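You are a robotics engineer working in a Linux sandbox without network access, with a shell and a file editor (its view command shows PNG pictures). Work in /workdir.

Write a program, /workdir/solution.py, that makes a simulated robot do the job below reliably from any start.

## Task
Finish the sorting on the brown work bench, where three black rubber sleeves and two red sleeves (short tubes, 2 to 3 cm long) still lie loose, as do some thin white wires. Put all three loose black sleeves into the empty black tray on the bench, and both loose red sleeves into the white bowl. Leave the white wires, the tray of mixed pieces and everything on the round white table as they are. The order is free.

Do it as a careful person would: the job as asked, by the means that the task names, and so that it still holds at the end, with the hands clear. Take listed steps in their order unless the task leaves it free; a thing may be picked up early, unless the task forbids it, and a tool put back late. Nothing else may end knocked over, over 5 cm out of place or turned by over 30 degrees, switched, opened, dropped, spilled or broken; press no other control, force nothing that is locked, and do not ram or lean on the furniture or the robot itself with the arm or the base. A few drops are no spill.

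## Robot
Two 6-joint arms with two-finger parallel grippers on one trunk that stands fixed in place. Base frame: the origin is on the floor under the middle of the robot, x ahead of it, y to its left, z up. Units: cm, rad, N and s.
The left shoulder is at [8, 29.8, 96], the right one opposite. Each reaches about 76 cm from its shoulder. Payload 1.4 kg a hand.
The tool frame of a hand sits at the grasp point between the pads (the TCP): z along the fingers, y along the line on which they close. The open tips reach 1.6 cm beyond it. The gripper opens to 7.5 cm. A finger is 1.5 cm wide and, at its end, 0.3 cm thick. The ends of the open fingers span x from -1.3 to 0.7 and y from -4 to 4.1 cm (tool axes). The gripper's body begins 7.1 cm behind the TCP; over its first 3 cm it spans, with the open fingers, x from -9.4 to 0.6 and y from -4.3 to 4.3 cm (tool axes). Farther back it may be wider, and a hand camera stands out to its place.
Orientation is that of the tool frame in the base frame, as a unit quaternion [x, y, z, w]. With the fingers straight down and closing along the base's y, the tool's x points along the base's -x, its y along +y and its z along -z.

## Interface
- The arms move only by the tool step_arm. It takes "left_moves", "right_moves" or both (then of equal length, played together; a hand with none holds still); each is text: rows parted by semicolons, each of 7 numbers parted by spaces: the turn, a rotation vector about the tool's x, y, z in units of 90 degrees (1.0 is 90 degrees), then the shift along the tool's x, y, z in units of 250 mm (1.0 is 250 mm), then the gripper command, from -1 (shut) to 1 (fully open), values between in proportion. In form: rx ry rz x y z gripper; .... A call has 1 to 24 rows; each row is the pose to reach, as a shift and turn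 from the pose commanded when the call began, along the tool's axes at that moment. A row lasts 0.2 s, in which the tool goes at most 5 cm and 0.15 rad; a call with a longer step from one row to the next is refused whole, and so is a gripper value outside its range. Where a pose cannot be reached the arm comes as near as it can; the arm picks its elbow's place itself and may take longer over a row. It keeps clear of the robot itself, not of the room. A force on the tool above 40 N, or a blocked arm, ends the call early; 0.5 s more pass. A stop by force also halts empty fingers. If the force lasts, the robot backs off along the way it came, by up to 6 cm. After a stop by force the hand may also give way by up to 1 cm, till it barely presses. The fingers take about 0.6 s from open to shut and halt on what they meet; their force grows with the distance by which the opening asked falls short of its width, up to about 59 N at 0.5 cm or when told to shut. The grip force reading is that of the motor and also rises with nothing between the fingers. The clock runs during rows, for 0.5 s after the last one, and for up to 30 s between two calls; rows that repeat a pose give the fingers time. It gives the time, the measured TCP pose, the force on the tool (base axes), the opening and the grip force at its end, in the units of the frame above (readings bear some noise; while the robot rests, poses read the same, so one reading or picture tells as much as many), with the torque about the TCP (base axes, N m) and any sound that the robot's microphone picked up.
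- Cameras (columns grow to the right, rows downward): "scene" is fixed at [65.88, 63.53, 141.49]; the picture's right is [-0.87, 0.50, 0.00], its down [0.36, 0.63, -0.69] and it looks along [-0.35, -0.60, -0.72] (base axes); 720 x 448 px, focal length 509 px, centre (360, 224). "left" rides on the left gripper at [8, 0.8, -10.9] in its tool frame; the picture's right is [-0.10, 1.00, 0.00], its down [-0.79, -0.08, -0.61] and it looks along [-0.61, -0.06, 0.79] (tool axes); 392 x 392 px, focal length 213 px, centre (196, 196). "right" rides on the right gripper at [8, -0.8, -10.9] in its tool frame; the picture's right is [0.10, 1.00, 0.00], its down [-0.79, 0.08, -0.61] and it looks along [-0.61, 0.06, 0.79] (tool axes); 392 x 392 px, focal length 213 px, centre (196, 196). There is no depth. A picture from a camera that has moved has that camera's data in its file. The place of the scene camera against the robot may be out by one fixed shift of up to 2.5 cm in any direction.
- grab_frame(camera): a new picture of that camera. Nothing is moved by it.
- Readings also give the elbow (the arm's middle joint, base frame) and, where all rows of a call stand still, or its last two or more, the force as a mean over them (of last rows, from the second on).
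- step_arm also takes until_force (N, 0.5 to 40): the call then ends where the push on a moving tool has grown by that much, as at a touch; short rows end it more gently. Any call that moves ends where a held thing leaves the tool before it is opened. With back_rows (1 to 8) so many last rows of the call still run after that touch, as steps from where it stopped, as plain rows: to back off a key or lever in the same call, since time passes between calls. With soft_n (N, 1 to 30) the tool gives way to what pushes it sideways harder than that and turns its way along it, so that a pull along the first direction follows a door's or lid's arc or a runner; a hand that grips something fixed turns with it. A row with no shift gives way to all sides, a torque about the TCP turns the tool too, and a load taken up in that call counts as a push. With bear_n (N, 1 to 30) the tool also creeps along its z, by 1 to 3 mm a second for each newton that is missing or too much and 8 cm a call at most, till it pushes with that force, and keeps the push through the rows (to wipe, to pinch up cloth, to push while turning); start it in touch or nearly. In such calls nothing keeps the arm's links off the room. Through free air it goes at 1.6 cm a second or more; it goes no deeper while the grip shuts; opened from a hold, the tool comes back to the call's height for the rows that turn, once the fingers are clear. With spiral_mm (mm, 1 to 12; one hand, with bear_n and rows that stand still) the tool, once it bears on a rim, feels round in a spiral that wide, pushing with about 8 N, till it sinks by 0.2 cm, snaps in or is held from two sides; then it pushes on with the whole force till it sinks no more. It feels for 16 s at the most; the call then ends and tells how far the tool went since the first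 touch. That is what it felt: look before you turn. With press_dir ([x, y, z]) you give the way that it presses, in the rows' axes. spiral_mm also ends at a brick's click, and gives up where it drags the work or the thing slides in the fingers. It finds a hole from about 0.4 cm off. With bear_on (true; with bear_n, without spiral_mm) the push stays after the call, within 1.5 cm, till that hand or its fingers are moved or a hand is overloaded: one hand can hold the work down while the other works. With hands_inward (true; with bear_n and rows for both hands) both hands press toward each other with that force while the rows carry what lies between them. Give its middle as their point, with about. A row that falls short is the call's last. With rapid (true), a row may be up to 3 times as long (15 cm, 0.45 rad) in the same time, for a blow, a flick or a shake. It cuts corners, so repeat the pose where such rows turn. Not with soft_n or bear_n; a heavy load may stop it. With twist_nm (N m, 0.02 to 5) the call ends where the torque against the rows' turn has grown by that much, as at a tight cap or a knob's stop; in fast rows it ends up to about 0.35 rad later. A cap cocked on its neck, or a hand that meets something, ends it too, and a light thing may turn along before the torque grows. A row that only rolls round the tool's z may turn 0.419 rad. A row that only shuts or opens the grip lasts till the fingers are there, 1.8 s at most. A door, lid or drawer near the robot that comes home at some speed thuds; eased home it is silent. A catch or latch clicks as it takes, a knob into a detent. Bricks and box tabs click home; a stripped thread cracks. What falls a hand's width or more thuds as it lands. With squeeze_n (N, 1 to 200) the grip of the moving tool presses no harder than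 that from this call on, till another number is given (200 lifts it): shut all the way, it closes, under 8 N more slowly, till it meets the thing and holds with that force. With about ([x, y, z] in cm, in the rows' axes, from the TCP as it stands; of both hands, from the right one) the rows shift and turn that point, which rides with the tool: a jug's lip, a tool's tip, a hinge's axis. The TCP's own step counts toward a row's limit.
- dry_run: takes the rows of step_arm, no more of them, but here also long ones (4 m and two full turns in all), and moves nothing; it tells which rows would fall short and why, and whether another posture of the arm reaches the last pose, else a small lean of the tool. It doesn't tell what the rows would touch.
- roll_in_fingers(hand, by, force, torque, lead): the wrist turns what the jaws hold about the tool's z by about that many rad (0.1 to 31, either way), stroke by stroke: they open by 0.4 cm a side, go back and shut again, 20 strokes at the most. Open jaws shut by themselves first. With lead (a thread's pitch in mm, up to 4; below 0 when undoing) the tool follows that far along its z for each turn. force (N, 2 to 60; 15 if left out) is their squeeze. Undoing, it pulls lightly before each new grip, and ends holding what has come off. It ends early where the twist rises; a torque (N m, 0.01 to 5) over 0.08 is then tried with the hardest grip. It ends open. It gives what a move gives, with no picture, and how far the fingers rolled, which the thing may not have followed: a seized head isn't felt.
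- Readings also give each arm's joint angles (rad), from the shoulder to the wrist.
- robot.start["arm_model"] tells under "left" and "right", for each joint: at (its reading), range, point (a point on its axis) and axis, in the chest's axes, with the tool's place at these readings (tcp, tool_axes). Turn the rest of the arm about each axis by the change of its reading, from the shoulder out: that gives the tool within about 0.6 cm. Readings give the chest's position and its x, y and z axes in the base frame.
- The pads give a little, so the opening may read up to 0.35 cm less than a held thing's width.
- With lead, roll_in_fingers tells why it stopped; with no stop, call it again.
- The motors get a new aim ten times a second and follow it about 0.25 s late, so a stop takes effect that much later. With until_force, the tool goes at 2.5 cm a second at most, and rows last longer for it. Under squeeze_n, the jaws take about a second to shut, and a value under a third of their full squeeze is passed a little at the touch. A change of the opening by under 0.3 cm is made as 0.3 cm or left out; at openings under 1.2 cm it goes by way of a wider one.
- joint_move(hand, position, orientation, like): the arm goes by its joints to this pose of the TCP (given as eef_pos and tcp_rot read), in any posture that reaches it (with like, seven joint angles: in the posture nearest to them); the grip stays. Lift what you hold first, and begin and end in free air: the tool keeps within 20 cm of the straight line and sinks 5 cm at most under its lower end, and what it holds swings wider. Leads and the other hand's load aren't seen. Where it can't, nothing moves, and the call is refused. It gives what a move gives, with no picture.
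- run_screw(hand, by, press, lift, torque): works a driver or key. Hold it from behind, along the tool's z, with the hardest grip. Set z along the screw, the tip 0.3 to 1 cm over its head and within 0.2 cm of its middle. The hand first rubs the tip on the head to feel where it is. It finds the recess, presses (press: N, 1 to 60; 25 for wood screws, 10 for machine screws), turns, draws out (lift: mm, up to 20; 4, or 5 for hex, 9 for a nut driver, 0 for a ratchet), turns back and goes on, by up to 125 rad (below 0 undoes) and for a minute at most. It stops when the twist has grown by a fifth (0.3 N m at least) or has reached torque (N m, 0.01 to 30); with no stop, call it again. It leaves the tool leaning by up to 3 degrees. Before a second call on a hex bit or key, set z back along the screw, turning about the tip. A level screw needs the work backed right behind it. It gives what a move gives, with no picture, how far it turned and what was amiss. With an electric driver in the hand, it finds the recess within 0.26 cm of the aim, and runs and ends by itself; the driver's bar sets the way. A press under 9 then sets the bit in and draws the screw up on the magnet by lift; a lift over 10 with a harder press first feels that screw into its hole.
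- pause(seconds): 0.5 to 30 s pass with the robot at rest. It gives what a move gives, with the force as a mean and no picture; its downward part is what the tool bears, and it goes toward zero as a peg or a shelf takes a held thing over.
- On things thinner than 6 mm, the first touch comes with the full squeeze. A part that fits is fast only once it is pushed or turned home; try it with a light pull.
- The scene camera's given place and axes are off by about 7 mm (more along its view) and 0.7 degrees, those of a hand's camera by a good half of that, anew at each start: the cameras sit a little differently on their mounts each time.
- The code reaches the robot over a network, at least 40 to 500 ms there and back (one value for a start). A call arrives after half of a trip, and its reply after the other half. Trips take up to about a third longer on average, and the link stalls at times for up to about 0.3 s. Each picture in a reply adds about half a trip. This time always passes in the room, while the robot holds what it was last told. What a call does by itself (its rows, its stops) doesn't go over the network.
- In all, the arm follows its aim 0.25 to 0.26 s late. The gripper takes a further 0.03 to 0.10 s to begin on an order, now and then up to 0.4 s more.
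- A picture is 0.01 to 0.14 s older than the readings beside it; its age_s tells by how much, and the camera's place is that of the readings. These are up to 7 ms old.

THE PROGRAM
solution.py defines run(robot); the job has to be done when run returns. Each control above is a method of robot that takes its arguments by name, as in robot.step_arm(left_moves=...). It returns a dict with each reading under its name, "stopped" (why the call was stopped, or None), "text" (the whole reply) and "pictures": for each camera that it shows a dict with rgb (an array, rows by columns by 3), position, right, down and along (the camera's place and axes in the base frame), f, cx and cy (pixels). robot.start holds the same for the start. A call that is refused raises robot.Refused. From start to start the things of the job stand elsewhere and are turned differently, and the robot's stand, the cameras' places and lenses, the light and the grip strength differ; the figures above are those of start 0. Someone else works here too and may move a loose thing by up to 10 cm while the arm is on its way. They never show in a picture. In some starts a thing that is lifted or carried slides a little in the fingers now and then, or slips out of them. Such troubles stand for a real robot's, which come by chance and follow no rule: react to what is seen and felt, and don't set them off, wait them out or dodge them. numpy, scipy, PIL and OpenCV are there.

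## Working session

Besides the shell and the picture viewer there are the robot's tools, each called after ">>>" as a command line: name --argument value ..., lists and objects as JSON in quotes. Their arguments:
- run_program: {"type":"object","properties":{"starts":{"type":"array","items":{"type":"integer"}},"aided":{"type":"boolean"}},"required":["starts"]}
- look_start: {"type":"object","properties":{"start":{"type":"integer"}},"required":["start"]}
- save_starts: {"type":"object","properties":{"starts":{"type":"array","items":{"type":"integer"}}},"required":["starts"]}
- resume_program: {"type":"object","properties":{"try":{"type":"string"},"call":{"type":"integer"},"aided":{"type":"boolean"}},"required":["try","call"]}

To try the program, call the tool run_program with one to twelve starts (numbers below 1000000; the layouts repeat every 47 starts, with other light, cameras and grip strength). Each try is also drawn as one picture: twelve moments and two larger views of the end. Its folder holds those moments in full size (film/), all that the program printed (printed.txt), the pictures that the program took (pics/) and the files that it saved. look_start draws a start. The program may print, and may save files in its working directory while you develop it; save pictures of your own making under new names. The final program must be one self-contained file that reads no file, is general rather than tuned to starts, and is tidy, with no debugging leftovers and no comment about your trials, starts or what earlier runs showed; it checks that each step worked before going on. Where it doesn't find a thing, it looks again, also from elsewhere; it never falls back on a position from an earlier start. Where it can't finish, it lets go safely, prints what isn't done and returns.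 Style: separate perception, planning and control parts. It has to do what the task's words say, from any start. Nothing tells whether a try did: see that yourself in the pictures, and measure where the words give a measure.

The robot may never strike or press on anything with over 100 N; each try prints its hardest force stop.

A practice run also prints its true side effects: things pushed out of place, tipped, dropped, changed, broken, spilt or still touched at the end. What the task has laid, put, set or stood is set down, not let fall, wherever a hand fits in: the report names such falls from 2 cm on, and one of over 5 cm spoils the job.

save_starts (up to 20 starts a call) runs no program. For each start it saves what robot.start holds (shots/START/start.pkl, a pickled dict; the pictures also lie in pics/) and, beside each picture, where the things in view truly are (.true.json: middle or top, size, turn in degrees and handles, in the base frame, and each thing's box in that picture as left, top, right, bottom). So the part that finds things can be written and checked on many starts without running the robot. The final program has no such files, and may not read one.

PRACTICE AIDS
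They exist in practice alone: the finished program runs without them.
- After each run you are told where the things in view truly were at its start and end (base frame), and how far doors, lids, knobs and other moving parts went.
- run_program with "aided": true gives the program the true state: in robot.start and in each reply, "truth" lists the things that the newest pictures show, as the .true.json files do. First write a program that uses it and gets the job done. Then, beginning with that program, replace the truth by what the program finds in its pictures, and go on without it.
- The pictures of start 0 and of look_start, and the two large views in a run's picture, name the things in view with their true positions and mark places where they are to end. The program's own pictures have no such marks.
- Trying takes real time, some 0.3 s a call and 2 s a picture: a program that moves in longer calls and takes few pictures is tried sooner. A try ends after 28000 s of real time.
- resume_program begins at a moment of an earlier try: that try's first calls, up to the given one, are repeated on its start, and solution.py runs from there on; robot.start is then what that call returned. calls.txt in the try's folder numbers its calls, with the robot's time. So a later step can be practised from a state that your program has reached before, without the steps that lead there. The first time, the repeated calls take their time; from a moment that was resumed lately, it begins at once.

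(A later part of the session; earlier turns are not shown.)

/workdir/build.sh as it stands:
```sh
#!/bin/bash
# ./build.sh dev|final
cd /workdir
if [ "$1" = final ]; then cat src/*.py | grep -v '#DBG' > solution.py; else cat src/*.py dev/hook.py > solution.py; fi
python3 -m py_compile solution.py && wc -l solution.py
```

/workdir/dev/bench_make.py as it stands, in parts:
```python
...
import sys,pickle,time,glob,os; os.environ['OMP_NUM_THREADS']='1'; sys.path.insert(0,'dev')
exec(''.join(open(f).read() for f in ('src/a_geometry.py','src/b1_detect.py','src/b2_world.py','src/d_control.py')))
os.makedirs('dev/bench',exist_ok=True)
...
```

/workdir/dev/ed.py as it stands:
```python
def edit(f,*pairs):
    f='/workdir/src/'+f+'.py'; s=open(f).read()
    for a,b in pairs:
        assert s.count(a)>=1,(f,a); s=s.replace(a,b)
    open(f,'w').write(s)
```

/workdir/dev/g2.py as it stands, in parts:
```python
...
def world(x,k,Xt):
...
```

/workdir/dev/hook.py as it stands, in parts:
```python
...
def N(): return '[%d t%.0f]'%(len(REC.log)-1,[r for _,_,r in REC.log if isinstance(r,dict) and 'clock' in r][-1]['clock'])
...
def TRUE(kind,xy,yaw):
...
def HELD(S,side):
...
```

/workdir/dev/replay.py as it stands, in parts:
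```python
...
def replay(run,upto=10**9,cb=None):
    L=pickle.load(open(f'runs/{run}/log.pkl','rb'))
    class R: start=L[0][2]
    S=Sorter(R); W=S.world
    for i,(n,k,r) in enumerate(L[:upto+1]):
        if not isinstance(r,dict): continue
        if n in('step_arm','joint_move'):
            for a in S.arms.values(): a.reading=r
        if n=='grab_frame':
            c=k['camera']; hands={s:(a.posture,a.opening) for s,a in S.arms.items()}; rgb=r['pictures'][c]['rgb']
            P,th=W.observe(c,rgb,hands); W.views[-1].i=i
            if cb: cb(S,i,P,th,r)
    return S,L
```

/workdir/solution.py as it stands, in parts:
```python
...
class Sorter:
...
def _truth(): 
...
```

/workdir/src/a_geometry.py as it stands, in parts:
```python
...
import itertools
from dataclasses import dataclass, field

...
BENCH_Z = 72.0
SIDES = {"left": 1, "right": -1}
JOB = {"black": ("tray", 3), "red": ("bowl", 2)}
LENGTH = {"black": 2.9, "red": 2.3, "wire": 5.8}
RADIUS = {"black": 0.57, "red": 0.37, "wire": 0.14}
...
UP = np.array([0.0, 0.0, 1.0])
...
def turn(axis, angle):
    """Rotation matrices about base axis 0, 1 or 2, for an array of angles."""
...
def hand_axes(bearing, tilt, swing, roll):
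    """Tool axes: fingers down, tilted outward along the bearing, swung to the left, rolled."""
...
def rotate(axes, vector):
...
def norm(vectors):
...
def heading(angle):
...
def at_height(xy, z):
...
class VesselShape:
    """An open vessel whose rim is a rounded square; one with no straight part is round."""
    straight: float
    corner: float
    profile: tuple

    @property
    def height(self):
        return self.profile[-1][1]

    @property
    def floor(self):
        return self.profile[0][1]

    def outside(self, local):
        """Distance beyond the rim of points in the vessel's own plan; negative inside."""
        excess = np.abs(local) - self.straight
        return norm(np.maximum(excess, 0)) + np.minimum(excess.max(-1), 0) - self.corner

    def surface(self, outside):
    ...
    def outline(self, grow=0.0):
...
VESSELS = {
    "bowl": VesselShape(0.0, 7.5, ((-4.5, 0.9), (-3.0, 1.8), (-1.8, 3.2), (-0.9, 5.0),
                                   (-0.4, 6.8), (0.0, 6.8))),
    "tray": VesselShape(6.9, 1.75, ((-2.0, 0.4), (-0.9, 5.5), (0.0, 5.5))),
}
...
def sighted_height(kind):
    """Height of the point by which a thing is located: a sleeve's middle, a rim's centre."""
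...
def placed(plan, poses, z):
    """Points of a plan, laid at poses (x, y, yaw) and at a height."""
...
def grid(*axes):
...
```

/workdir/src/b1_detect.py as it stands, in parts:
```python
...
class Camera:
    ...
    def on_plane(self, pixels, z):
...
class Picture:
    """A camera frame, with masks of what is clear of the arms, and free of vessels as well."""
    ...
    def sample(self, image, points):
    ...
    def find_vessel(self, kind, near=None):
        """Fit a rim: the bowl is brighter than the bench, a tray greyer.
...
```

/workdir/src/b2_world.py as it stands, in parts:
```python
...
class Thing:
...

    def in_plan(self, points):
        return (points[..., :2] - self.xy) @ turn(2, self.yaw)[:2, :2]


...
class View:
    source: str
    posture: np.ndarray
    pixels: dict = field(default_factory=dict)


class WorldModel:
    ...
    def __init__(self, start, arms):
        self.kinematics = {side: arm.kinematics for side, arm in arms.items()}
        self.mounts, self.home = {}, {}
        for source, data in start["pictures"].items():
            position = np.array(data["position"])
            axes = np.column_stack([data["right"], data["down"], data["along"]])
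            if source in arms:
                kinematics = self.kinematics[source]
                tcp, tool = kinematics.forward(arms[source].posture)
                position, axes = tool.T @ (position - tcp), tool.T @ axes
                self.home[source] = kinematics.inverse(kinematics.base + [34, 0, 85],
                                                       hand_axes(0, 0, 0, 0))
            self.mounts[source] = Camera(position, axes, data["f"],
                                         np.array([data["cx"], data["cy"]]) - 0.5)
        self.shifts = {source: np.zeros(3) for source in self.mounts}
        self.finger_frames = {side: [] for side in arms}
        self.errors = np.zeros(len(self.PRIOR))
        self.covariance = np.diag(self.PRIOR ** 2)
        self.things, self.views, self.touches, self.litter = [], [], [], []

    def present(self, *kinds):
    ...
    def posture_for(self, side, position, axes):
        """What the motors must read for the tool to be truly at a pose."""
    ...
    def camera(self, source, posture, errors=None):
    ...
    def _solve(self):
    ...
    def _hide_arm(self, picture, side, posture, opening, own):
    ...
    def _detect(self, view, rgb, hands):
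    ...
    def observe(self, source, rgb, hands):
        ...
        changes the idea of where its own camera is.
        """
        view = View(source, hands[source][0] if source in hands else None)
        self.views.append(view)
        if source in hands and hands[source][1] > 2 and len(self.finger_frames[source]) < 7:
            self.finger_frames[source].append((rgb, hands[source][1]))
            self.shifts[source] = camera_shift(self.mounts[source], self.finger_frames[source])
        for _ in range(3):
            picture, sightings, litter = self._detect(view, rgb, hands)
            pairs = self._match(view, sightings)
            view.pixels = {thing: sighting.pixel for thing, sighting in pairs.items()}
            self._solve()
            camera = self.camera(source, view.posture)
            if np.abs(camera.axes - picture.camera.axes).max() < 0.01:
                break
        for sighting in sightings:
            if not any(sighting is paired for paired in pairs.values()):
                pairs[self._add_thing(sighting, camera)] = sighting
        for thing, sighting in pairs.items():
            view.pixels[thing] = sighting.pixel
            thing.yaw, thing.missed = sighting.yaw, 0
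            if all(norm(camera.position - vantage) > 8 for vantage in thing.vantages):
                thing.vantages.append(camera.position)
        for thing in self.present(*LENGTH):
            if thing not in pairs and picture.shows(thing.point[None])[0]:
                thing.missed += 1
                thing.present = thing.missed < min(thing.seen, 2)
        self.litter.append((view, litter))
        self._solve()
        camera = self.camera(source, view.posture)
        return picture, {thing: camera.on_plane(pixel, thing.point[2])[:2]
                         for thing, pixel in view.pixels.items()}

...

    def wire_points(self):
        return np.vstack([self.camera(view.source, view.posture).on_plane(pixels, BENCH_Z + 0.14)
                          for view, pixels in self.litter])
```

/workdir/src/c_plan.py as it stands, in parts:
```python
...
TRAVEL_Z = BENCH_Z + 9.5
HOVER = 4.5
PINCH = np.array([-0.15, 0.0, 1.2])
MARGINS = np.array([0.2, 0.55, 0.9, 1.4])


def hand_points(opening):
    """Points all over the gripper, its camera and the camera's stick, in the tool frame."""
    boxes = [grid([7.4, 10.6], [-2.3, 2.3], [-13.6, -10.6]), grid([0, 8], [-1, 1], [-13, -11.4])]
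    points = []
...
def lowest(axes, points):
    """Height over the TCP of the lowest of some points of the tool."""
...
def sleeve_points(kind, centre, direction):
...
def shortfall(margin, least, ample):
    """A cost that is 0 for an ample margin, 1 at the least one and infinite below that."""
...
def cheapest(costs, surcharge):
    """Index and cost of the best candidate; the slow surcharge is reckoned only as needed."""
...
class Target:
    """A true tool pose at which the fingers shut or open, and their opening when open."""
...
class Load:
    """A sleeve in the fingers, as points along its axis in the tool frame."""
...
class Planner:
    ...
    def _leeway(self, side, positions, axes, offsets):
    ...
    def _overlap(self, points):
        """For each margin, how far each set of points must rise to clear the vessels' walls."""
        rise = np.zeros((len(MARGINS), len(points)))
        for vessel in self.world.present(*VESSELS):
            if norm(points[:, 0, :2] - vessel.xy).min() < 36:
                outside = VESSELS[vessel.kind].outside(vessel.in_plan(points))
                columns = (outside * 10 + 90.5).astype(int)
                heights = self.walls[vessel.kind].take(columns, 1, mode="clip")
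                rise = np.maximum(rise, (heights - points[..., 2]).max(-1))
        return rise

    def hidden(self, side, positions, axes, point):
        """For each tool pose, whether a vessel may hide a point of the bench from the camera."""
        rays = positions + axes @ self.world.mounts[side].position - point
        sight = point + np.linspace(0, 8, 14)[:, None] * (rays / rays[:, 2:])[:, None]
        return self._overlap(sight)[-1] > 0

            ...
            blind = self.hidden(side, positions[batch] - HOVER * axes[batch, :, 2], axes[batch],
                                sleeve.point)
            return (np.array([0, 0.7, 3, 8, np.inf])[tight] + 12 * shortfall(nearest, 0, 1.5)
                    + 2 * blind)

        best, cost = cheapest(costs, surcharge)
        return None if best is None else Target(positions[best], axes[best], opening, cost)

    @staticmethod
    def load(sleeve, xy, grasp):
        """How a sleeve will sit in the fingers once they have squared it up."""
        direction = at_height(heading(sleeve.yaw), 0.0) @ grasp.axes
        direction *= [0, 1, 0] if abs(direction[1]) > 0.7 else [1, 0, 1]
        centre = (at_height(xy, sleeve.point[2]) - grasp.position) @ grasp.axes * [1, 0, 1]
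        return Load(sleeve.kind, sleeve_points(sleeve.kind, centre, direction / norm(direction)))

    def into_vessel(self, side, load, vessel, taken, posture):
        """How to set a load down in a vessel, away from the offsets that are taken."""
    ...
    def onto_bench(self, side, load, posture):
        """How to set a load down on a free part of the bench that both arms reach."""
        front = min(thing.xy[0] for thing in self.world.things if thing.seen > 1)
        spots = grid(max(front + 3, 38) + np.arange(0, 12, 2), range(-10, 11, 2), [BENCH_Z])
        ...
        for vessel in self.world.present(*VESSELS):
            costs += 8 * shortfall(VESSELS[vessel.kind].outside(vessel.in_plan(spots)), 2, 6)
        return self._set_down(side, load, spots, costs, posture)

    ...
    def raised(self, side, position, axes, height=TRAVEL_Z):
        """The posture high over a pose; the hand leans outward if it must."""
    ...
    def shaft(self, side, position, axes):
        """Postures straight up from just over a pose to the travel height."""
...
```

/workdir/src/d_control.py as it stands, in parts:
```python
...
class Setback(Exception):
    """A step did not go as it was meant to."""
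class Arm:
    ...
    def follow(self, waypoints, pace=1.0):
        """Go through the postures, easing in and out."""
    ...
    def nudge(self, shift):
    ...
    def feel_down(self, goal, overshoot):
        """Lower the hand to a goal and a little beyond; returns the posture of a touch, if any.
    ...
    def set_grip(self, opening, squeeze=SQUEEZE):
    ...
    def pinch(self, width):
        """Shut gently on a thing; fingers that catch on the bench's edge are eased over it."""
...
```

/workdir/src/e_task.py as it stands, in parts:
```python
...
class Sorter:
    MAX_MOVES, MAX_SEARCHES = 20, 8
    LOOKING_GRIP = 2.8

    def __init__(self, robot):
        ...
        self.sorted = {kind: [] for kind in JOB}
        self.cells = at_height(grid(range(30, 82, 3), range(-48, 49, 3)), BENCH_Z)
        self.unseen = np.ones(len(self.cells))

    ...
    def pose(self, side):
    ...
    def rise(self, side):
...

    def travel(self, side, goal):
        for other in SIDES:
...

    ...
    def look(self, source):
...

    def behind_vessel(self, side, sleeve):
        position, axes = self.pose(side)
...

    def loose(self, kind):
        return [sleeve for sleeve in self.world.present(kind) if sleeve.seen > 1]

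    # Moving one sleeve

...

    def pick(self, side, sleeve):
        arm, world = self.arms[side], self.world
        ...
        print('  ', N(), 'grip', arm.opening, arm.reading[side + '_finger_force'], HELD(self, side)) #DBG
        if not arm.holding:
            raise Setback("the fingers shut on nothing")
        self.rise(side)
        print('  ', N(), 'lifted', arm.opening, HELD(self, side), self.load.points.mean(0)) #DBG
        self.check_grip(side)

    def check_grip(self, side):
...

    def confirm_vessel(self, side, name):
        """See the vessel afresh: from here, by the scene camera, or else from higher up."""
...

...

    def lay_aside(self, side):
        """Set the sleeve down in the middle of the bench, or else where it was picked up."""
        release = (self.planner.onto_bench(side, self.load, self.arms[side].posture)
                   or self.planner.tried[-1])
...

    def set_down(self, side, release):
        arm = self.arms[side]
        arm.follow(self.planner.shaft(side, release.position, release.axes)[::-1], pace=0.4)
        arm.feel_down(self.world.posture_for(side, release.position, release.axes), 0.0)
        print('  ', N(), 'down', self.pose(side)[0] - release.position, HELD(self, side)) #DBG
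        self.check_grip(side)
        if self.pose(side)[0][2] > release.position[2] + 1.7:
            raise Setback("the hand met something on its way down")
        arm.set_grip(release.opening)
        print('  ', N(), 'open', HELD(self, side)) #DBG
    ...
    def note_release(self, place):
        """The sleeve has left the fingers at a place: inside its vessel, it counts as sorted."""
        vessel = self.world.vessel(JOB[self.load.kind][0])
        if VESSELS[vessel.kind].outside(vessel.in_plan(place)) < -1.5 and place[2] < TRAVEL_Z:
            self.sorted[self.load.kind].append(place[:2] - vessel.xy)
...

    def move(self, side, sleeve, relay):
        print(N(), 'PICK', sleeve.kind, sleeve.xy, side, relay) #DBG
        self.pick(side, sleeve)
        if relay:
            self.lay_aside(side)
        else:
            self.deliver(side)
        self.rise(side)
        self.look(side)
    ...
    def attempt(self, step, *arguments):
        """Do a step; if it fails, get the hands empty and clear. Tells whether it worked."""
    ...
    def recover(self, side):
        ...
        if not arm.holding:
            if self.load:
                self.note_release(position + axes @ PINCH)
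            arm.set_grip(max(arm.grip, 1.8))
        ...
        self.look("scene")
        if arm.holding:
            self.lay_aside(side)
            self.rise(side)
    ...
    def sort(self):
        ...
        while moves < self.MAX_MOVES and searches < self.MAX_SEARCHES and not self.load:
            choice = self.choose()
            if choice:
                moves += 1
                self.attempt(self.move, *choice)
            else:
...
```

View /workdir/dev/m.png

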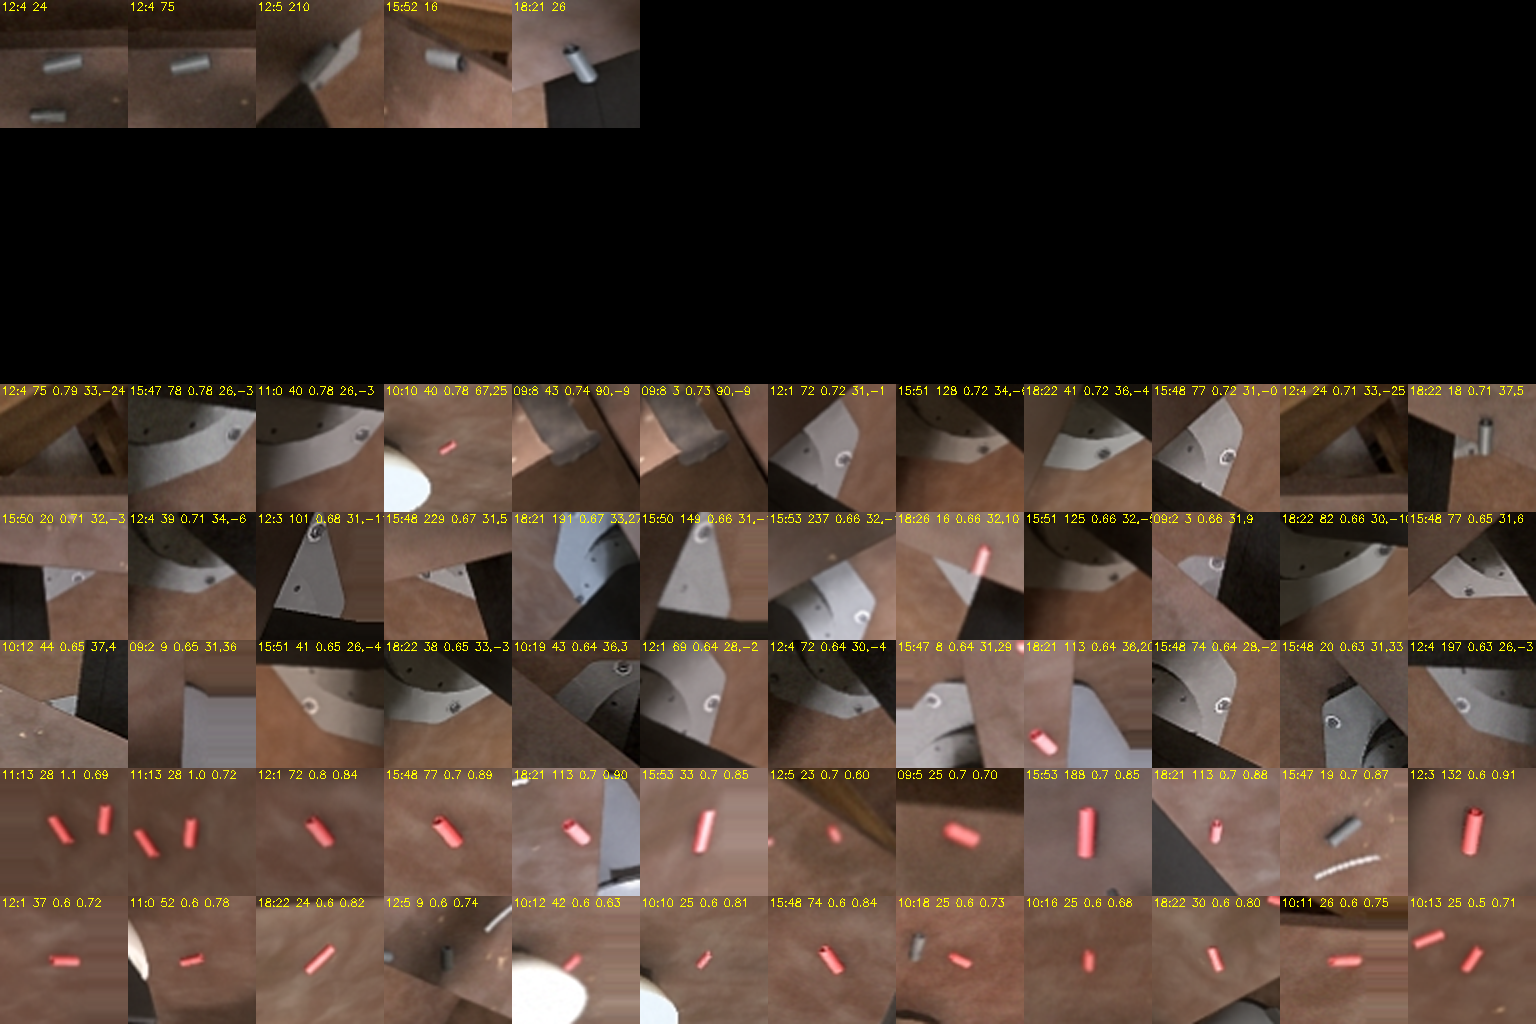

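```bash
cd /workdir; cat > /tmp/e.py <<'EOF'
import sys; sys.path.insert(0,'dev')
from ed import edit
edit('b2_world',
('''    def wire_points(self):
        return np.vstack([self.camera(view.source, view.posture).on_plane(pixels, BENCH_Z + 0.14)
                          for view, pixels in self.litter])
''','''    def _locate_wires(self):
        """Points at which two views agree on a wire; the scene camera counts as one view."""
        clouds = {}
        for number, view in enumerate(self.views):
            points = self.camera(view.source, view.posture).on_plane(view.litter,
                                                                     sighted_height("wire"))
            clouds.setdefault(number if view.source in SIDES else view.source, []).append(points)
        clouds = [np.vstack(parts) for parts in clouds.values()]
        cells = [cloud[:, :2].round() @ [1, 1j] for cloud in clouds]
        known, votes = np.unique(np.concatenate([np.unique(c) for c in cells]), return_counts=True)
        return np.vstack(clouds)[np.isin(np.concatenate(cells), known[votes > 1])]
'''),
('''    pixels: dict = field(default_factory=dict)
''','''    pixels: dict = field(default_factory=dict)
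    litter: np.ndarray = None
'''),
('''        self.things, self.views, self.touches, self.litter = [], [], [], []
''','''        self.things, self.views, self.touches = [], [], []
        self.wire_points = np.zeros((0, 3))
'''),
('''            picture, sightings, litter = self._detect(view, rgb, hands)
''','''            picture, sightings, view.litter = self._detect(view, rgb, hands)
'''),
('''        self.litter.append((view, litter))
        self._solve()
''','''        self._solve()
        self.wire_points = self._locate_wires()
'''),
('''    def in_plan(self, points):
        return (points[..., :2] - self.xy) @ turn(2, self.yaw)[:2, :2]
''','''    def beyond_rim(self, points):
        """How far points lie outside this vessel, seen from above."""
        return VESSELS[self.kind].outside((points[..., :2] - self.xy) @ turn(2, self.yaw)[:2, :2])

    def rim(self, grow=0.0):
        return placed(VESSELS[self.kind].outline(grow), self.pose, sighted_height(self.kind))
'''))
s=open('src/c_plan.py').read()
a=s.index('    def hidden('); b=s.index('    @staticmethod\n    def load')
s=s[:a]+'''    def _hidden(self, side, positions, axes, point):
        """For each tool pose, whether a vessel may hide a point of the bench from the camera."""
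        rays = positions + axes @ self.world.mounts[side].position - point
        sight = point + np.linspace(0, 8, 14)[:, None] * (rays / rays[:, 2:])[:, None]
        return self._overlap(sight)[-1] > 0

    def _litter(self, sleeves):
        """A search tree over the wires and some sleeves."""
        points = [sleeve_points(s.kind, s.point, at_height(heading(s.yaw), 0.0)) for s in sleeves]
        return cKDTree(np.vstack([self.world.wire_points, *points]))

    def grasp(self, side, sleeve, xy, posture):
        """The best way to pinch a sleeve: across it, with less play if need be, or by its ends."""
        litter = self._litter([s for s in self.world.present(*JOB) if norm(s.xy - xy) > 1.2])
        options = [self._grasp(side, sleeve, xy, posture, litter, style) for style in GRASP_STYLES]
        return min(filter(None, options), key=lambda target: target.cost, default=None)

    def _grasp(self, side, sleeve, xy, posture, litter, style):
        radius = RADIUS[sleeve.kind]
        opening = (LENGTH[sleeve.kind] if style.endwise else 2 * radius) + style.play
        hand = hand_points(opening)
        flip, skew, lean, tilt = np.radians(grid([0, 180], range(-30, 31, 10), range(-16, 17, 4),
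                                                 range(-40, 41, 8))).T
        axes = (turn(2, sleeve.yaw + flip + skew + style.endwise * np.pi / 2) @ turn(0, lean)
                @ hand_axes(0, tilt, 0, 0))
        tips = [-0.15, 0, 1.6] + np.clip(tilt / 0.6, -1, 1)[:, None] * [0.65, 0, 0]
        positions = at_height(xy - rotate(axes, tips)[:, :2], BENCH_Z - lowest(axes, hand))
        leeway = self._leeway(side, positions, axes, (-2 * UP, 3 * UP, -HOVER * axes[:, :, 2]))
        bite = radius - np.abs(np.sin(lean)) * (opening / 2 + 0.25)
        costs = (style.cost + (1 + 2 * style.endwise) * ((skew / 0.3) ** 2 + (tilt / 0.7) ** 2)
                 + 4 * shortfall(bite, 0.08, radius) + 2 * shortfall(leeway, 0.04, 0.25)
                 + 0.3 * norm(self.world.posture_for(side, positions, axes) - posture))
        for earlier in self.tried:
            if norm(earlier.position[:2] - xy) < 2:
                costs += 1 + 1.5 * np.exp(-2 * ((axes - earlier.axes) ** 2).sum((1, 2)))

        def surcharge(batch):
            points = positions[batch, None] + hand @ axes[batch].swapaxes(1, 2)
            sweep = [points - back * axes[batch, None, :, 2] for back in (0, HOVER / 2, HOVER)]
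            tight = (self._overlap(np.hstack(sweep)) > 0).sum(0)
            nearest = litter.query(points[:, hand[:, 2] > -2])[0].min(-1)
            hovers = positions[batch] - HOVER * axes[batch, :, 2]
            return (np.array([0, 0.7, 3, 8, np.inf])[tight] + 12 * shortfall(nearest, 0, 1.5)
                    + 2 * self._hidden(side, hovers, axes[batch], sleeve.point))

        best, cost = cheapest(costs, surcharge)
        return None if best is None else Target(positions[best], axes[best], opening, cost)

    def clearing(self, vessel, sleeve):
        """The shift of a vessel that best frees a sleeve and meets nothing, if there is one."""
        sleeves = [other for other in self.world.present(*JOB) if other is not sleeve]
        rims = [other.rim() for other in self.world.present(*VESSELS) if other is not vessel]
        foot = VESSELS[vessel.kind].profile[0][0] + 1
        shifts = at_height(VESSEL_SHIFT * heading(np.radians(range(0, 360, 10))), 0.0)
        gains = vessel.beyond_rim(sleeve.point - shifts) - vessel.beyond_rim(sleeve.point)
        for points, margin in [(self._litter(sleeves).data, foot + 2), *((r, 1.5) for r in rims)]:
            room = vessel.beyond_rim(points - shifts[:, None])
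            gains[(room < np.minimum(vessel.beyond_rim(points), margin)).any(-1)] = 0
        for other in sleeves:
            before, after = (vessel.beyond_rim(other.point - s) for s in (0, shifts))
            gains += np.minimum(after, ELBOW_ROOM) - min(before, ELBOW_ROOM)
        return shifts[gains.argmax()] if gains.max() > 1 else None

    def rim_grip(self, side, vessel, shift, posture):
        """Where to take a vessel by its rim so as to draw it along by a shift."""
        shape, rim = VESSELS[vessel.kind], vessel.rim()
        index, flip, tilt = grid(range(len(rim)), [0, np.pi], np.radians(range(-24, 25, 8))).T
        outward, rim = (vessel.rim(1.0) - rim)[index.astype(int)], rim[index.astype(int)]
        axes = (turn(2, np.arctan2(-outward[:, 0], outward[:, 1])) @ turn(0, -shape.slant)
                @ hand_axes(0, tilt, 0, flip))
        positions = rim - shape.inset * outward - RIM_BITE * UP - axes @ PINCH
        leeway = self._leeway(side, positions, axes, (-UP, shift, 4 * UP))
        costs = ((np.cross(outward, shift)[:, 2] / 2) ** 2 + (tilt / 0.5) ** 2
                 + (np.cross(outward, rim - vessel.point)[:, 2] / 3) ** 2
                 + shortfall(leeway, 0.04, 0.25)
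                 + 0.1 * norm(self.world.posture_for(side, positions, axes) - posture))
        for other in self.world.present(*VESSELS):
            if other is not vessel:
                costs += 3 * shortfall(other.beyond_rim(rim), 2.5, 6)
        best = costs.argmin()
        return Target(positions[best], axes[best], 3.0, costs[best]) if costs[best] < 9 else None

'''+s[b:]
open('src/c_plan.py','w').write(s)
edit('c_plan',
('''MARGINS = np.array([0.2, 0.55, 0.9, 1.4])
''','''MARGINS = np.array([0.2, 0.55, 0.9, 1.4])
ELBOW_ROOM, VESSEL_SHIFT, RIM_BITE = 5.0, 3.6, 1.3

GraspStyle = namedtuple("GraspStyle", "endwise play cost")
GRASP_STYLES = [GraspStyle(False, 1.8, 0.0), GraspStyle(False, 1.1, 1.5), GraspStyle(True, 1.5, 3.0)]
'''),
('''                outside = VESSELS[vessel.kind].outside(vessel.in_plan(points))
                columns = (outside * 10 + 90.5).astype(int)
''','''                columns = (vessel.beyond_rim(points) * 10 + 90.5).astype(int)
'''),
('VESSELS[vessel.kind].outside(vessel.in_plan(spots))','vessel.beyond_rim(spots)'),
('''            gains[(room < np.minimum(vessel.beyond_rim(points), margin)).any(-1)] = 0
''','''            gains[(room < np.minimum(vessel.beyond_rim(points), margin)).any(-1)] = -np.inf
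'''),
('''GRASP_STYLES = [GraspStyle(False, 1.8, 0.0), GraspStyle(False, 1.1, 1.5), GraspStyle(True, 1.5, 3.0)]
''','''GRASP_STYLES = [GraspStyle(False, 1.8, 0), GraspStyle(False, 1.1, 1.5), GraspStyle(True, 1.5, 3)]
'''))
edit('a_geometry',
('from dataclasses','from collections import namedtuple\nfrom dataclasses'),
('''    """An open vessel whose rim is a rounded square; one with no straight part is round."""
    straight: float
    corner: float
    profile: tuple
''','''    """An open vessel whose rim is a rounded square; one with no straight part is round.

    The profile gives heights by the distance beyond the rim. Where the fingers take hold of the
    wall, it lies inside the rim by the inset and leans outward by the slant.
    """
    straight: float
    corner: float
    profile: tuple
    inset: float
    slant: float
'''),
('(-0.4, 6.8), (0.0, 6.8))),','(-0.4, 6.8), (0.0, 6.8)), 0.45, 0.2),'),
('(-0.9, 5.5), (0.0, 5.5))),','(-0.9, 5.5), (0.0, 5.5)), 0.7, 0.15),'))
EOF
python3 /tmp/e.py; python3 - <<'EOF'
s=open('/workdir/src/e_task.py').read()
a=s.index('    def behind_vessel'); b=s.index('    def loose(')
s=s[:a]+s[b:]
a=s.index('    # Moving one sleeve'); b=s.index('    def pick(')
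s=s[:a]+'''    # Choosing what to do next

    def plan_release(self, side, load):
        vessel = self.world.vessel(JOB[load.kind][0])
        return self.planner.into_vessel(side, load, vessel, self.sorted[load.kind],
                                        self.arms[side].posture)

    def release_costs(self, kind):
        """How hard each arm finds it to put a sleeve away, and the cost of passing it on."""
        load = Load(kind, sleeve_points(kind, PINCH, np.array([1, 0, 0])))
        releases = {side: self.plan_release(side, load) for side in SIDES}
        costs = {side: release.cost if release else np.inf for side, release in releases.items()}
        return costs, min(costs.values()) + self.RELAY_COST

    def ways(self, side, sleeve):
        """What an arm can do about a sleeve, each with its cost."""
        planner, posture = self.planner, self.arms[side].posture
        grasp = planner.grasp(side, sleeve, sleeve.xy, posture)
        if grasp:
            yield grasp.cost, (self.move, side, sleeve)
        for vessel in self.world.present(*VESSELS):
            if vessel.kind in self.movable and vessel.beyond_rim(sleeve.point) < ELBOW_ROOM:
                shift = planner.clearing(vessel, sleeve)
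                grip = shift is not None and planner.rim_grip(side, vessel, shift, posture)
                if grip:
                    yield grip.cost + self.CLEARING_COST, (self.make_room, side, vessel, shift)

    def choose(self):
        """The easiest next step, as a method with its arguments, if there is any."""
        options = [(np.inf, None)]
        for kind, (name, _) in JOB.items():
            if self.loose(kind) and self.world.vessel(name):
                costs, relay = self.release_costs(kind)
                for sleeve, side in itertools.product(self.loose(kind), SIDES):
                    rest = min(costs[side], relay) + (side in self.parked) + 3 / sleeve.seen
                    options += [(cost + rest, step) for cost, step in self.ways(side, sleeve)]
        for cost, step in options[1:]: print('    option', step[0].__name__, step[1], step[2].kind, step[2].xy, round(cost, 1)) #DBG
        return min(options, key=lambda option: option[0])[1]

    # Making room

    def make_room(self, side, vessel, shift):
        """Draw a vessel by its rim a little away from a sleeve; each vessel is moved only once."""
        arm, planned_for = self.arms[side], vessel.xy
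        grip = self.planner.rim_grip(side, vessel, shift, arm.posture)
        print(N(), 'ROOM', vessel.kind, vessel.xy, shift, side, grip.position, grip.axes[:, 2], 'cost %.1f' % grip.cost) #DBG
        arm.grip = grip.opening
        self.travel(side, self.planner.raised(side, grip.position, grip.axes))
        if not self.confirm_vessel(side, vessel.kind, planned_for):
            raise Setback(f"the {vessel.kind} is not where it was")
        self.travel(side, self.planner.raised(side, grip.position, grip.axes))
        self.lower(side, grip)
        arm.pinch(1.2)
        print('  ', N(), 'rim', arm.opening, arm.reading[side + '_finger_force'], TRUE(vessel.kind, vessel.xy, vessel.yaw)) #DBG
        self.movable.remove(vessel.kind)
        for _ in range(6):
            arm.nudge(shift / 6)
        arm.set_grip(grip.opening)
        self.rise(side)
        print('  ', N(), 'drawn', TRUE(vessel.kind, vessel.xy + shift[:2], vessel.yaw)) #DBG
        if not self.confirm_vessel(side, vessel.kind, planned_for + shift[:2]):
            raise Setback(f"the {vessel.kind} did not follow the hand")

    # Moving one sleeve

    def look_again(self, side, sleeve, xy):
        """The sleeve and its place as the hand sees it; if it is hidden, the last place stands."""
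        seen = [(thing, place) for thing, place in self.look(side).items()
                if thing.kind == sleeve.kind and norm(place - xy) < 2.5]
        self.look("scene")
        if not seen and (sleeve.missed or not sleeve.present):
            sleeve.present = False
            raise Setback("the sleeve is not where it was")
        return min(seen, key=lambda item: norm(item[1] - xy), default=(sleeve, xy))

    def close_in(self, side, sleeve):
        """Go to just over a sleeve, looking and planning anew until the hand is lined up."""
        arm, xy, expected = self.arms[side], sleeve.xy, np.inf
        for looks in range(7):
            grasp = self.planner.grasp(side, sleeve, xy, arm.posture)
            if not grasp or grasp.cost > expected + self.CLEARING_COST:
                raise Setback("something has come in the way of the grasp")
            position, axes = self.pose(side)
            offset, expected = grasp.hover - position, grasp.cost
            over = looks and np.abs(axes - grasp.axes).max() < 0.3 and norm(offset[:2]) < 2.5
            print('   grasp', side, xy, 'cost %.1f' % grasp.cost, 'z', grasp.axes[:, 2], 'y', grasp.axes[:, 1], round(grasp.opening, 1), TRUE(sleeve.kind, xy, sleeve.yaw)) #DBG
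            if over and norm(offset) < 2:
                return sleeve, xy, grasp
            arm.grip = grasp.opening
            if over:
                arm.follow([*self.planner.shaft(side, grasp.hover, grasp.axes)[::-1],
                            self.world.posture_for(side, grasp.hover, grasp.axes)], pace=0.5)
            else:
                self.travel(side, self.planner.raised(side, grasp.hover, grasp.axes))
            sleeve, xy = self.look_again(side, sleeve, xy)
        raise Setback("the hand did not line up with the sleeve")

'''+s[b:]
a=s.index('    def confirm_vessel'); b=s.index('    def lay_aside')
s=s[:a]+'''    def confirm_vessel(self, side, name, xy):
        """Whether a vessel is seen at a place: from here, by the scene camera or from higher up."""
        def sees(source):
            return any(thing.kind == name for thing in self.look(source))

        if not (sees(side) or sees("scene")):
            position, axes = self.pose(side)
            back = position - 8 * axes[:, 2]
            self.travel(side, self.planner.raised(side, back, axes, TRAVEL_Z + 10))
            if not sees(side):
                return False
        return norm(self.world.vessel(name).xy - xy) < 1

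    def deliver(self, side):
        """Put the sleeve into its vessel, or pass it on if the other arm gets there far better."""
        name, confirmed = JOB[self.load.kind][0], False
        for _ in range(5):
            if not confirmed:
                costs, relay = self.release_costs(self.load.kind)
                if costs[side] > relay:
                    self.lay_aside(side)
                    return
            release = self.plan_release(side, self.load)
            if not release:
                raise Setback(f"the {name} is out of reach")
            vessel = self.world.vessel(name) #DBG
            print('   release', release.position, 'cost %.1f' % release.cost, 'z', release.axes[:, 2], 'x', release.axes[:, 0], TRUE(vessel.kind, vessel.xy, vessel.yaw)) #DBG
            self.travel(side, self.planner.raised(side, release.position, release.axes))
            self.check_grip(side)
            if confirmed:
                self.set_down(side, release)
                return
            confirmed = self.confirm_vessel(side, name, self.world.vessel(name).xy)
        raise Setback(f"the {name} was not found again")

'''+s[b:]
open('/workdir/src/e_task.py','w').write(s)
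import sys; sys.path.insert(0,'/workdir/dev')
from ed import edit
edit('e_task',
('''    LOOKING_GRIP = 2.8
''','''    RELAY_COST, CLEARING_COST = 4, 4
    LOOKING_GRIP = 2.8
'''),
('''        self.cells = at''','''        self.movable = {name for name, _ in JOB.values()}
        self.cells = at'''),
('''    def travel(self''','''    def lower(self, side, target):
        arm = self.arms[side]
        arm.follow(self.planner.shaft(side, target.position, target.axes)[::-1], pace=0.4)
        arm.feel_down(self.world.posture_for(side, target.position, target.axes), 0.0)
        print('  ', N(), 'down' if self.load else 'onto rim', self.pose(side)[0] - target.position, HELD(self, side)) #DBG
        if self.pose(side)[0][2] > target.position[2] + 1.7:
            raise Setback("the hand met something on its way down")

    def travel(self'''),
('''        arm.follow(self.planner.shaft(side, release.position, release.axes)[::-1], pace=0.4)
        arm.feel_down(self.world.posture_for(side, release.position, release.axes), 0.0)
        print('  ', N(), 'down', self.pose(side)[0] - release.position, HELD(self, side)) #DBG
        self.check_grip(side)
        if self.pose(side)[0][2] > release.position[2] + 1.7:
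            raise Setback("the hand met something on its way down")
''','''        self.lower(side, release)
        self.check_grip(side)
'''),
('VESSELS[vessel.kind].outside(vessel.in_plan(place))','vessel.beyond_rim(place)'),
('''    def move(self, side, sleeve, relay):
        print(N(), 'PICK', sleeve.kind, sleeve.xy, side, relay) #DBG
        self.pick(side, sleeve)
        if relay:
            self.lay_aside(side)
        else:
            self.deliver(side)
''','''    def move(self, side, sleeve):
        print(N(), 'PICK', sleeve.kind, sleeve.xy, side, False) #DBG
        self.pick(side, sleeve)
        self.deliver(side)
'''),
('''        release = (self.planner.onto_bench''','''        print('Setback (none): lay aside') #DBG
        release = (self.planner.onto_bench'''),
('''        if not arm.holding:
            if self.load:
                self.note_release(position + axes @ PINCH)
            arm.set_grip(max(arm.grip, 1.8))
''','''        if self.load and not arm.holding:
            self.note_release(position + axes @ PINCH)
        if not self.load:
            arm.set_grip(max(arm.grip, 2.0))
'''),
('''        if arm.holding:
            self.lay_aside(side)''','''        if self.load:
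            self.lay_aside(side)'''),
('''            choice = self.choose()
            if choice:
                moves += 1
                self.attempt(self.move, *choice)''','''            step = self.choose()
            if step:
                moves += 1
                self.attempt(*step)'''))
EOF
./build.sh final; python3 - <<'EOF'
import sys; sys.path.insert(0,'/workdir/dev')
from replay import *
def cb(S,i,P,th,r):
    if i in (170,173,191):
        v=S.world.views[-1]; pic=Picture(r['pictures']['left']['rgb'],S.world.camera('left',v.posture))
        S.world._hide_arm(pic,'left',v.posture,2.5,True)
        s,p=pic.find_vessel('bowl',np.array([63,28.5])); print(i,s.score,p)
        sh=VESSELS['bowl']; p=np.array([56.9,28.4,0])
        a,b=(placed(sh.outline(d),p,78.8) for d in(-.3,.3)); seen=pic.sample(pic.free,a)*pic.sample(pic.free,b)
        print(seen.mean(),np.tanh((pic.sample(pic.light,a)-pic.sample(pic.light,b))/.4)[seen>.5])
S,L=replay('018_start21',195,cb)
print(len(S.world.wire_points))
import time; t=time.time(); S.parked={'right'}
for sl in S.loose('red'):
    for side in SIDES: print(sl.xy,side,[(round(c,1),st[0].__name__,st[3:]) for c,st in S.ways(side,sl)],time.time()-t)
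print(S.release_costs('red'),time.time()-t)
EOF
```

```text
1562 solution.py
170 0.5308414 [56.85 28.68 -0.08]
0.38666743 [0.97 0.97 0.96 0.91 0.92 0.93 0.9  0.85 0.96 0.98 0.75 0.83 0.65 0.89 0.91 0.87 0.87 0.88 0.89 0.86 0.9  0.94]
173 0.52798414 [56.67 28.68  0.02]
0.37924066 [0.97 0.97 0.97 0.92 0.89 0.88 0.85 0.2  0.91 0.93 0.77 0.9  0.96 0.96 0.96 0.96 0.97 0.97 0.97 0.97 0.97]
191 0.67250293 [57.1  28.5   0.02]
0.5 [0.99 0.98 0.98 0.98 0.97 0.96 0.79 0.96 0.28 0.92 0.86 0.87 0.88 0.86 0.87 0.75 0.94 0.91 0.97 0.96 0.96 0.97 0.98 0.97 0.97 0.96 0.97 0.97]
2208
[38.61 22.07] left [(np.float64(0.3), 'move', ())] 0.19272875785827637
[38.61 22.07] right [(np.float64(2.1), 'move', ())] 0.36993861198425293
[48.4  25.57] left [(np.float64(13.3), 'move', ()), (np.float64(4.1), 'make_room', (array([3.38, 1.23, 0.  ]),))] 1.681015968322754
[48.4  25.57] right [] 1.7323968410491943
({'left': np.float64(0.3113706816658223), 'right': np.float64(13.808491987449171)}, np.float64(4.311370681665823)) 2.9690587520599365
```

```bash
cd /workdir; python3 - <<'EOF'
import sys; sys.path.insert(0,'/workdir/dev')
from ed import edit
edit('b1_detect',
('''            return (edge * seen).mean(-1) / np.maximum(seen.mean(-1), 0.7) - clutter
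''','''            overhead = (norm(poses[:, :2] - self.camera.position[:2]) < 12) & (kind == "bowl")
            share = np.maximum(seen.mean(-1), np.where(overhead, 0.45, 0.7))
            return (edge * seen).mean(-1) / share - clutter
'''),
('''        The empty tray is told from the one of mixed pieces by its smooth inside.
''','''        The empty tray is told from the one of mixed pieces by its smooth inside. Most of a rim
        must be in view, but from overhead an arc of the bowl is enough.
'''))
EOF
cat > dev/hook_crowd.py <<'EOF'

# ---- dev: first drag the vessels right next to sleeves
_survey=Sorter.survey
def _crowd(S):
    _survey(S); W=S.world; rng=np.random.default_rng(int(S.robot.start['pictures']['scene']['rgb'].sum()))
    for name in ('bowl','tray'):
        v=W.vessel(name); best=[]
        for sl in W.present(*JOB):
            if sl.seen<3: continue
            want=rng.uniform(0.6,2.6)
            for a in np.radians(range(0,360,10)):
                for d in np.arange(1,13,0.4):
                    sh=at_height(d*heading(a),0.0)
                    if abs(v.beyond_rim(sl.point-sh)-want)>0.3: continue
                    if v.beyond_rim(S.planner._litter(W.present(*JOB)).data-sh).min()<-0.6: continue
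                    if any(v.beyond_rim(o.rim()-sh*f).min()<1.5 for f in (.5,1) for o in W.present(*VESSELS) if o is not v): continue
                    best.append((d,sh)); break
        opts=[]
        for d,sh in sorted(best,key=lambda b:b[0])[:12]:
            for side in SIDES:
                g=S.planner.rim_grip(side,v,sh,S.arms[side].posture)
                if g: opts.append((g.cost+d/3,side,sh))
        if opts:
            _,side,sh=min(opts,key=lambda o:o[0]); print('CROWD',name,sh); S.attempt(S.make_room,side,v,sh)
    S.movable={'bowl','tray'}
    print('CROWDED',[(t['name'],t['centre'],t['yaw']) for t in _truth() if 'sleeve' not in t['name'] and 'wire' not in t['name']])
Sorter.survey=_crowd
EOF
./build.sh dev; cat dev/hook_crowd.py >> solution.py; python3 -m py_compile solution.py
```

```text
1617 solution.py
```

>>> run_program --starts '[21,26,62,63]' --aided true

```text
start 21: the program ran to its end; ended at 832 s after 475 calls; force stops 0; side effects: tray empty was pushed out of place; picture: runs/019_start21/film.png
truly, at the start (base frame, cm): black sleeve middle [51.5, 3.9, 72.6], turned -121.0 degrees; spare tray middle [69.9, -5.1, 74.7], turned 58.0 degrees; black sleeve middle [48.4, -14.4, 72.6], turned -73.0 degrees; black sleeve middle [38.1, -13.9, 72.6], turned 171.0 degrees; red sleeve middle [38.7, 21.9, 72.4], turned -69.0 degrees; cereal bowl middle [63.0, 28.5, 75.4], turned 33.0 degrees; red sleeve middle [48.5, 25.4, 72.4], turned -106.0 degrees; white wire middle [44.0, 15.4, 72.1], turned 0.0 degrees; white wire middle [48.0, -20.1, 72.1], turned -30.0 degrees; white wire middle [58.0, -18.1, 72.1], turned -90.0 degrees
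truly, at the end (base frame, cm): black sleeve middle [59.7, 3.4, 73.0], turned -106.0 degrees; spare tray middle [60.3, 0.3, 74.7], turned 81.0 degrees; black sleeve middle [59.0, -4.1, 73.0], turned -100.0 degrees; black sleeve middle [58.1, -0.4, 73.0], turned 155.0 degrees; red sleeve middle [59.8, 25.8, 73.2], turned -89.0 degrees; cereal bowl middle [60.6, 26.8, 75.4], turned 32.0 degrees; red sleeve middle [61.9, 26.9, 73.2], turned -22.0 degrees; white wire middle [44.0, 15.4, 72.1], turned 0.0 degrees; white wire middle [48.0, -20.1, 72.1], turned -30.0 degrees

start 26: the program ran to its end; ended at 706 s after 385 calls; force stops 0; side effects: none; picture: runs/019_start26/film.png
truly, at the start (base frame, cm): black sleeve middle [38.4, 4.9, 72.6], turned 60.0 degrees; spare tray middle [64.1, -23.6, 74.7], turned 95.0 degrees; black sleeve middle [46.8, -27.4, 72.6], turned -44.0 degrees; black sleeve middle [50.6, -15.3, 72.6], turned -2.0 degrees; red sleeve middle [33.7, 8.2, 72.4], turned 1.0 degrees; cereal bowl middle [57.2, 11.8, 75.4], turned -118.0 degrees; red sleeve middle [43.3, 13.6, 72.4], turned -97.0 degrees; white wire middle [43.0, -33.6, 72.1], turned -30.0 degrees; white wire middle [39.0, 1.9, 72.1], turned 0.0 degrees
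truly, at the end (base frame, cm): black sleeve middle [59.5, -24.8, 73.0], turned 20.0 degrees; spare tray middle [62.3, -24.1, 74.7], turned 91.0 degrees; black sleeve middle [60.7, -21.1, 73.0], turned -60.0 degrees; black sleeve middle [58.5, -27.3, 73.0], turned 15.0 degrees; red sleeve middle [56.3, 11.8, 73.2], turned 40.0 degrees; cereal bowl middle [55.1, 11.6, 75.4], turned -123.0 degrees; red sleeve middle [54.1, 12.6, 73.2], turned -59.0 degrees; white wire middle [43.0, -33.6, 72.1], turned -30.0 degrees

start 62: the program ran to its end; ended at 575 s after 305 calls; force stops 1, the hardest at 40 N; side effects: tray empty was pushed out of place; picture: runs/019_start62/film.png
truly, at the start (base frame, cm): black sleeve middle [35.3, -12.1, 72.6], turned 16.0 degrees; spare tray middle [65.9, -20.4, 74.7], turned 129.0 degrees; black sleeve middle [49.2, -10.9, 72.6], turned 164.0 degrees; black sleeve middle [33.8, -19.2, 72.6], turned 29.0 degrees; red sleeve middle [46.0, -1.2, 72.4], turned -155.0 degrees; cereal bowl middle [61.3, 3.7, 75.4], turned -136.0 degrees; red sleeve middle [44.7, 31.0, 72.4], turned -140.0 degrees; white wire middle [39.0, 1.7, 72.1], turned 0.0 degrees; white wire middle [43.0, -33.8, 72.1], turned -30.0 degrees; white wire middle [53.0, -31.8, 72.1], turned -90.0 degrees
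truly, at the end (base frame, cm): black sleeve middle [59.1, -12.3, 73.0], turned 4.0 degrees; spare tray middle [61.5, -12.8, 74.7], turned 151.0 degrees; black sleeve middle [63.4, -11.1, 73.0], turned 133.0 degrees; black sleeve middle [58.6, -14.8, 73.0], turned 59.0 degrees; red sleeve middle [71.2, 3.2, 73.2], turned 160.0 degrees; cereal bowl middle [70.2, 3.9, 75.4], turned -139.0 degrees; red sleeve middle [71.7, 2.0, 73.2], turned 180.0 degrees; white wire middle [43.0, -33.8, 72.1], turned -30.0 degrees; white wire middle [53.0, -31.8, 72.1], turned -90.0 degrees

start 63: the program ran to its end; ended at 568 s after 356 calls; force stops 0; side effects: tray empty was pushed out of place; cereal bowl was pushed out of place; picture: runs/019_start63/film.png
truly, at the start (base frame, cm): black sleeve middle [44.8, 0.2, 72.6], turned 69.0 degrees; spare tray middle [72.1, -16.6, 74.7], turned -1.0 degrees; black sleeve middle [46.1, -8.4, 72.6], turned -47.0 degrees; black sleeve middle [59.0, -21.0, 72.6], turned -169.0 degrees; red sleeve middle [38.0, 14.2, 72.4], turned 159.0 degrees; cereal bowl middle [62.5, 7.5, 75.4], turned 10.0 degrees; red sleeve middle [58.7, 26.8, 72.4], turned 28.0 degrees; white wire middle [44.0, 6.4, 72.1], turned 0.0 degrees; white wire middle [48.0, -29.1, 72.1], turned -30.0 degrees; white wire middle [58.0, -27.1, 72.1], turned -90.0 degrees
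truly, at the end (base frame, cm): black sleeve middle [66.3, -10.3, 73.0], turned 48.0 degrees; spare tray middle [69.6, -12.0, 74.7], turned 29.0 degrees; black sleeve middle [68.4, -11.1, 73.0], turned -81.0 degrees; black sleeve middle [68.8, -16.3, 73.0], turned -155.0 degrees; red sleeve middle [54.7, 3.8, 73.2], turned 80.0 degrees; cereal bowl middle [54.8, 3.3, 75.4], turned 13.0 degrees; red sleeve middle [56.7, 4.1, 73.2], turned -125.0 degrees; white wire middle [48.0, -29.1, 72.1], turned -30.0 degrees; white wire middle [44.0, 6.4, 72.1], turned 0.0 degrees; white wire middle [58.0, -27.1, 72.1], turned -90.0 degrees
```

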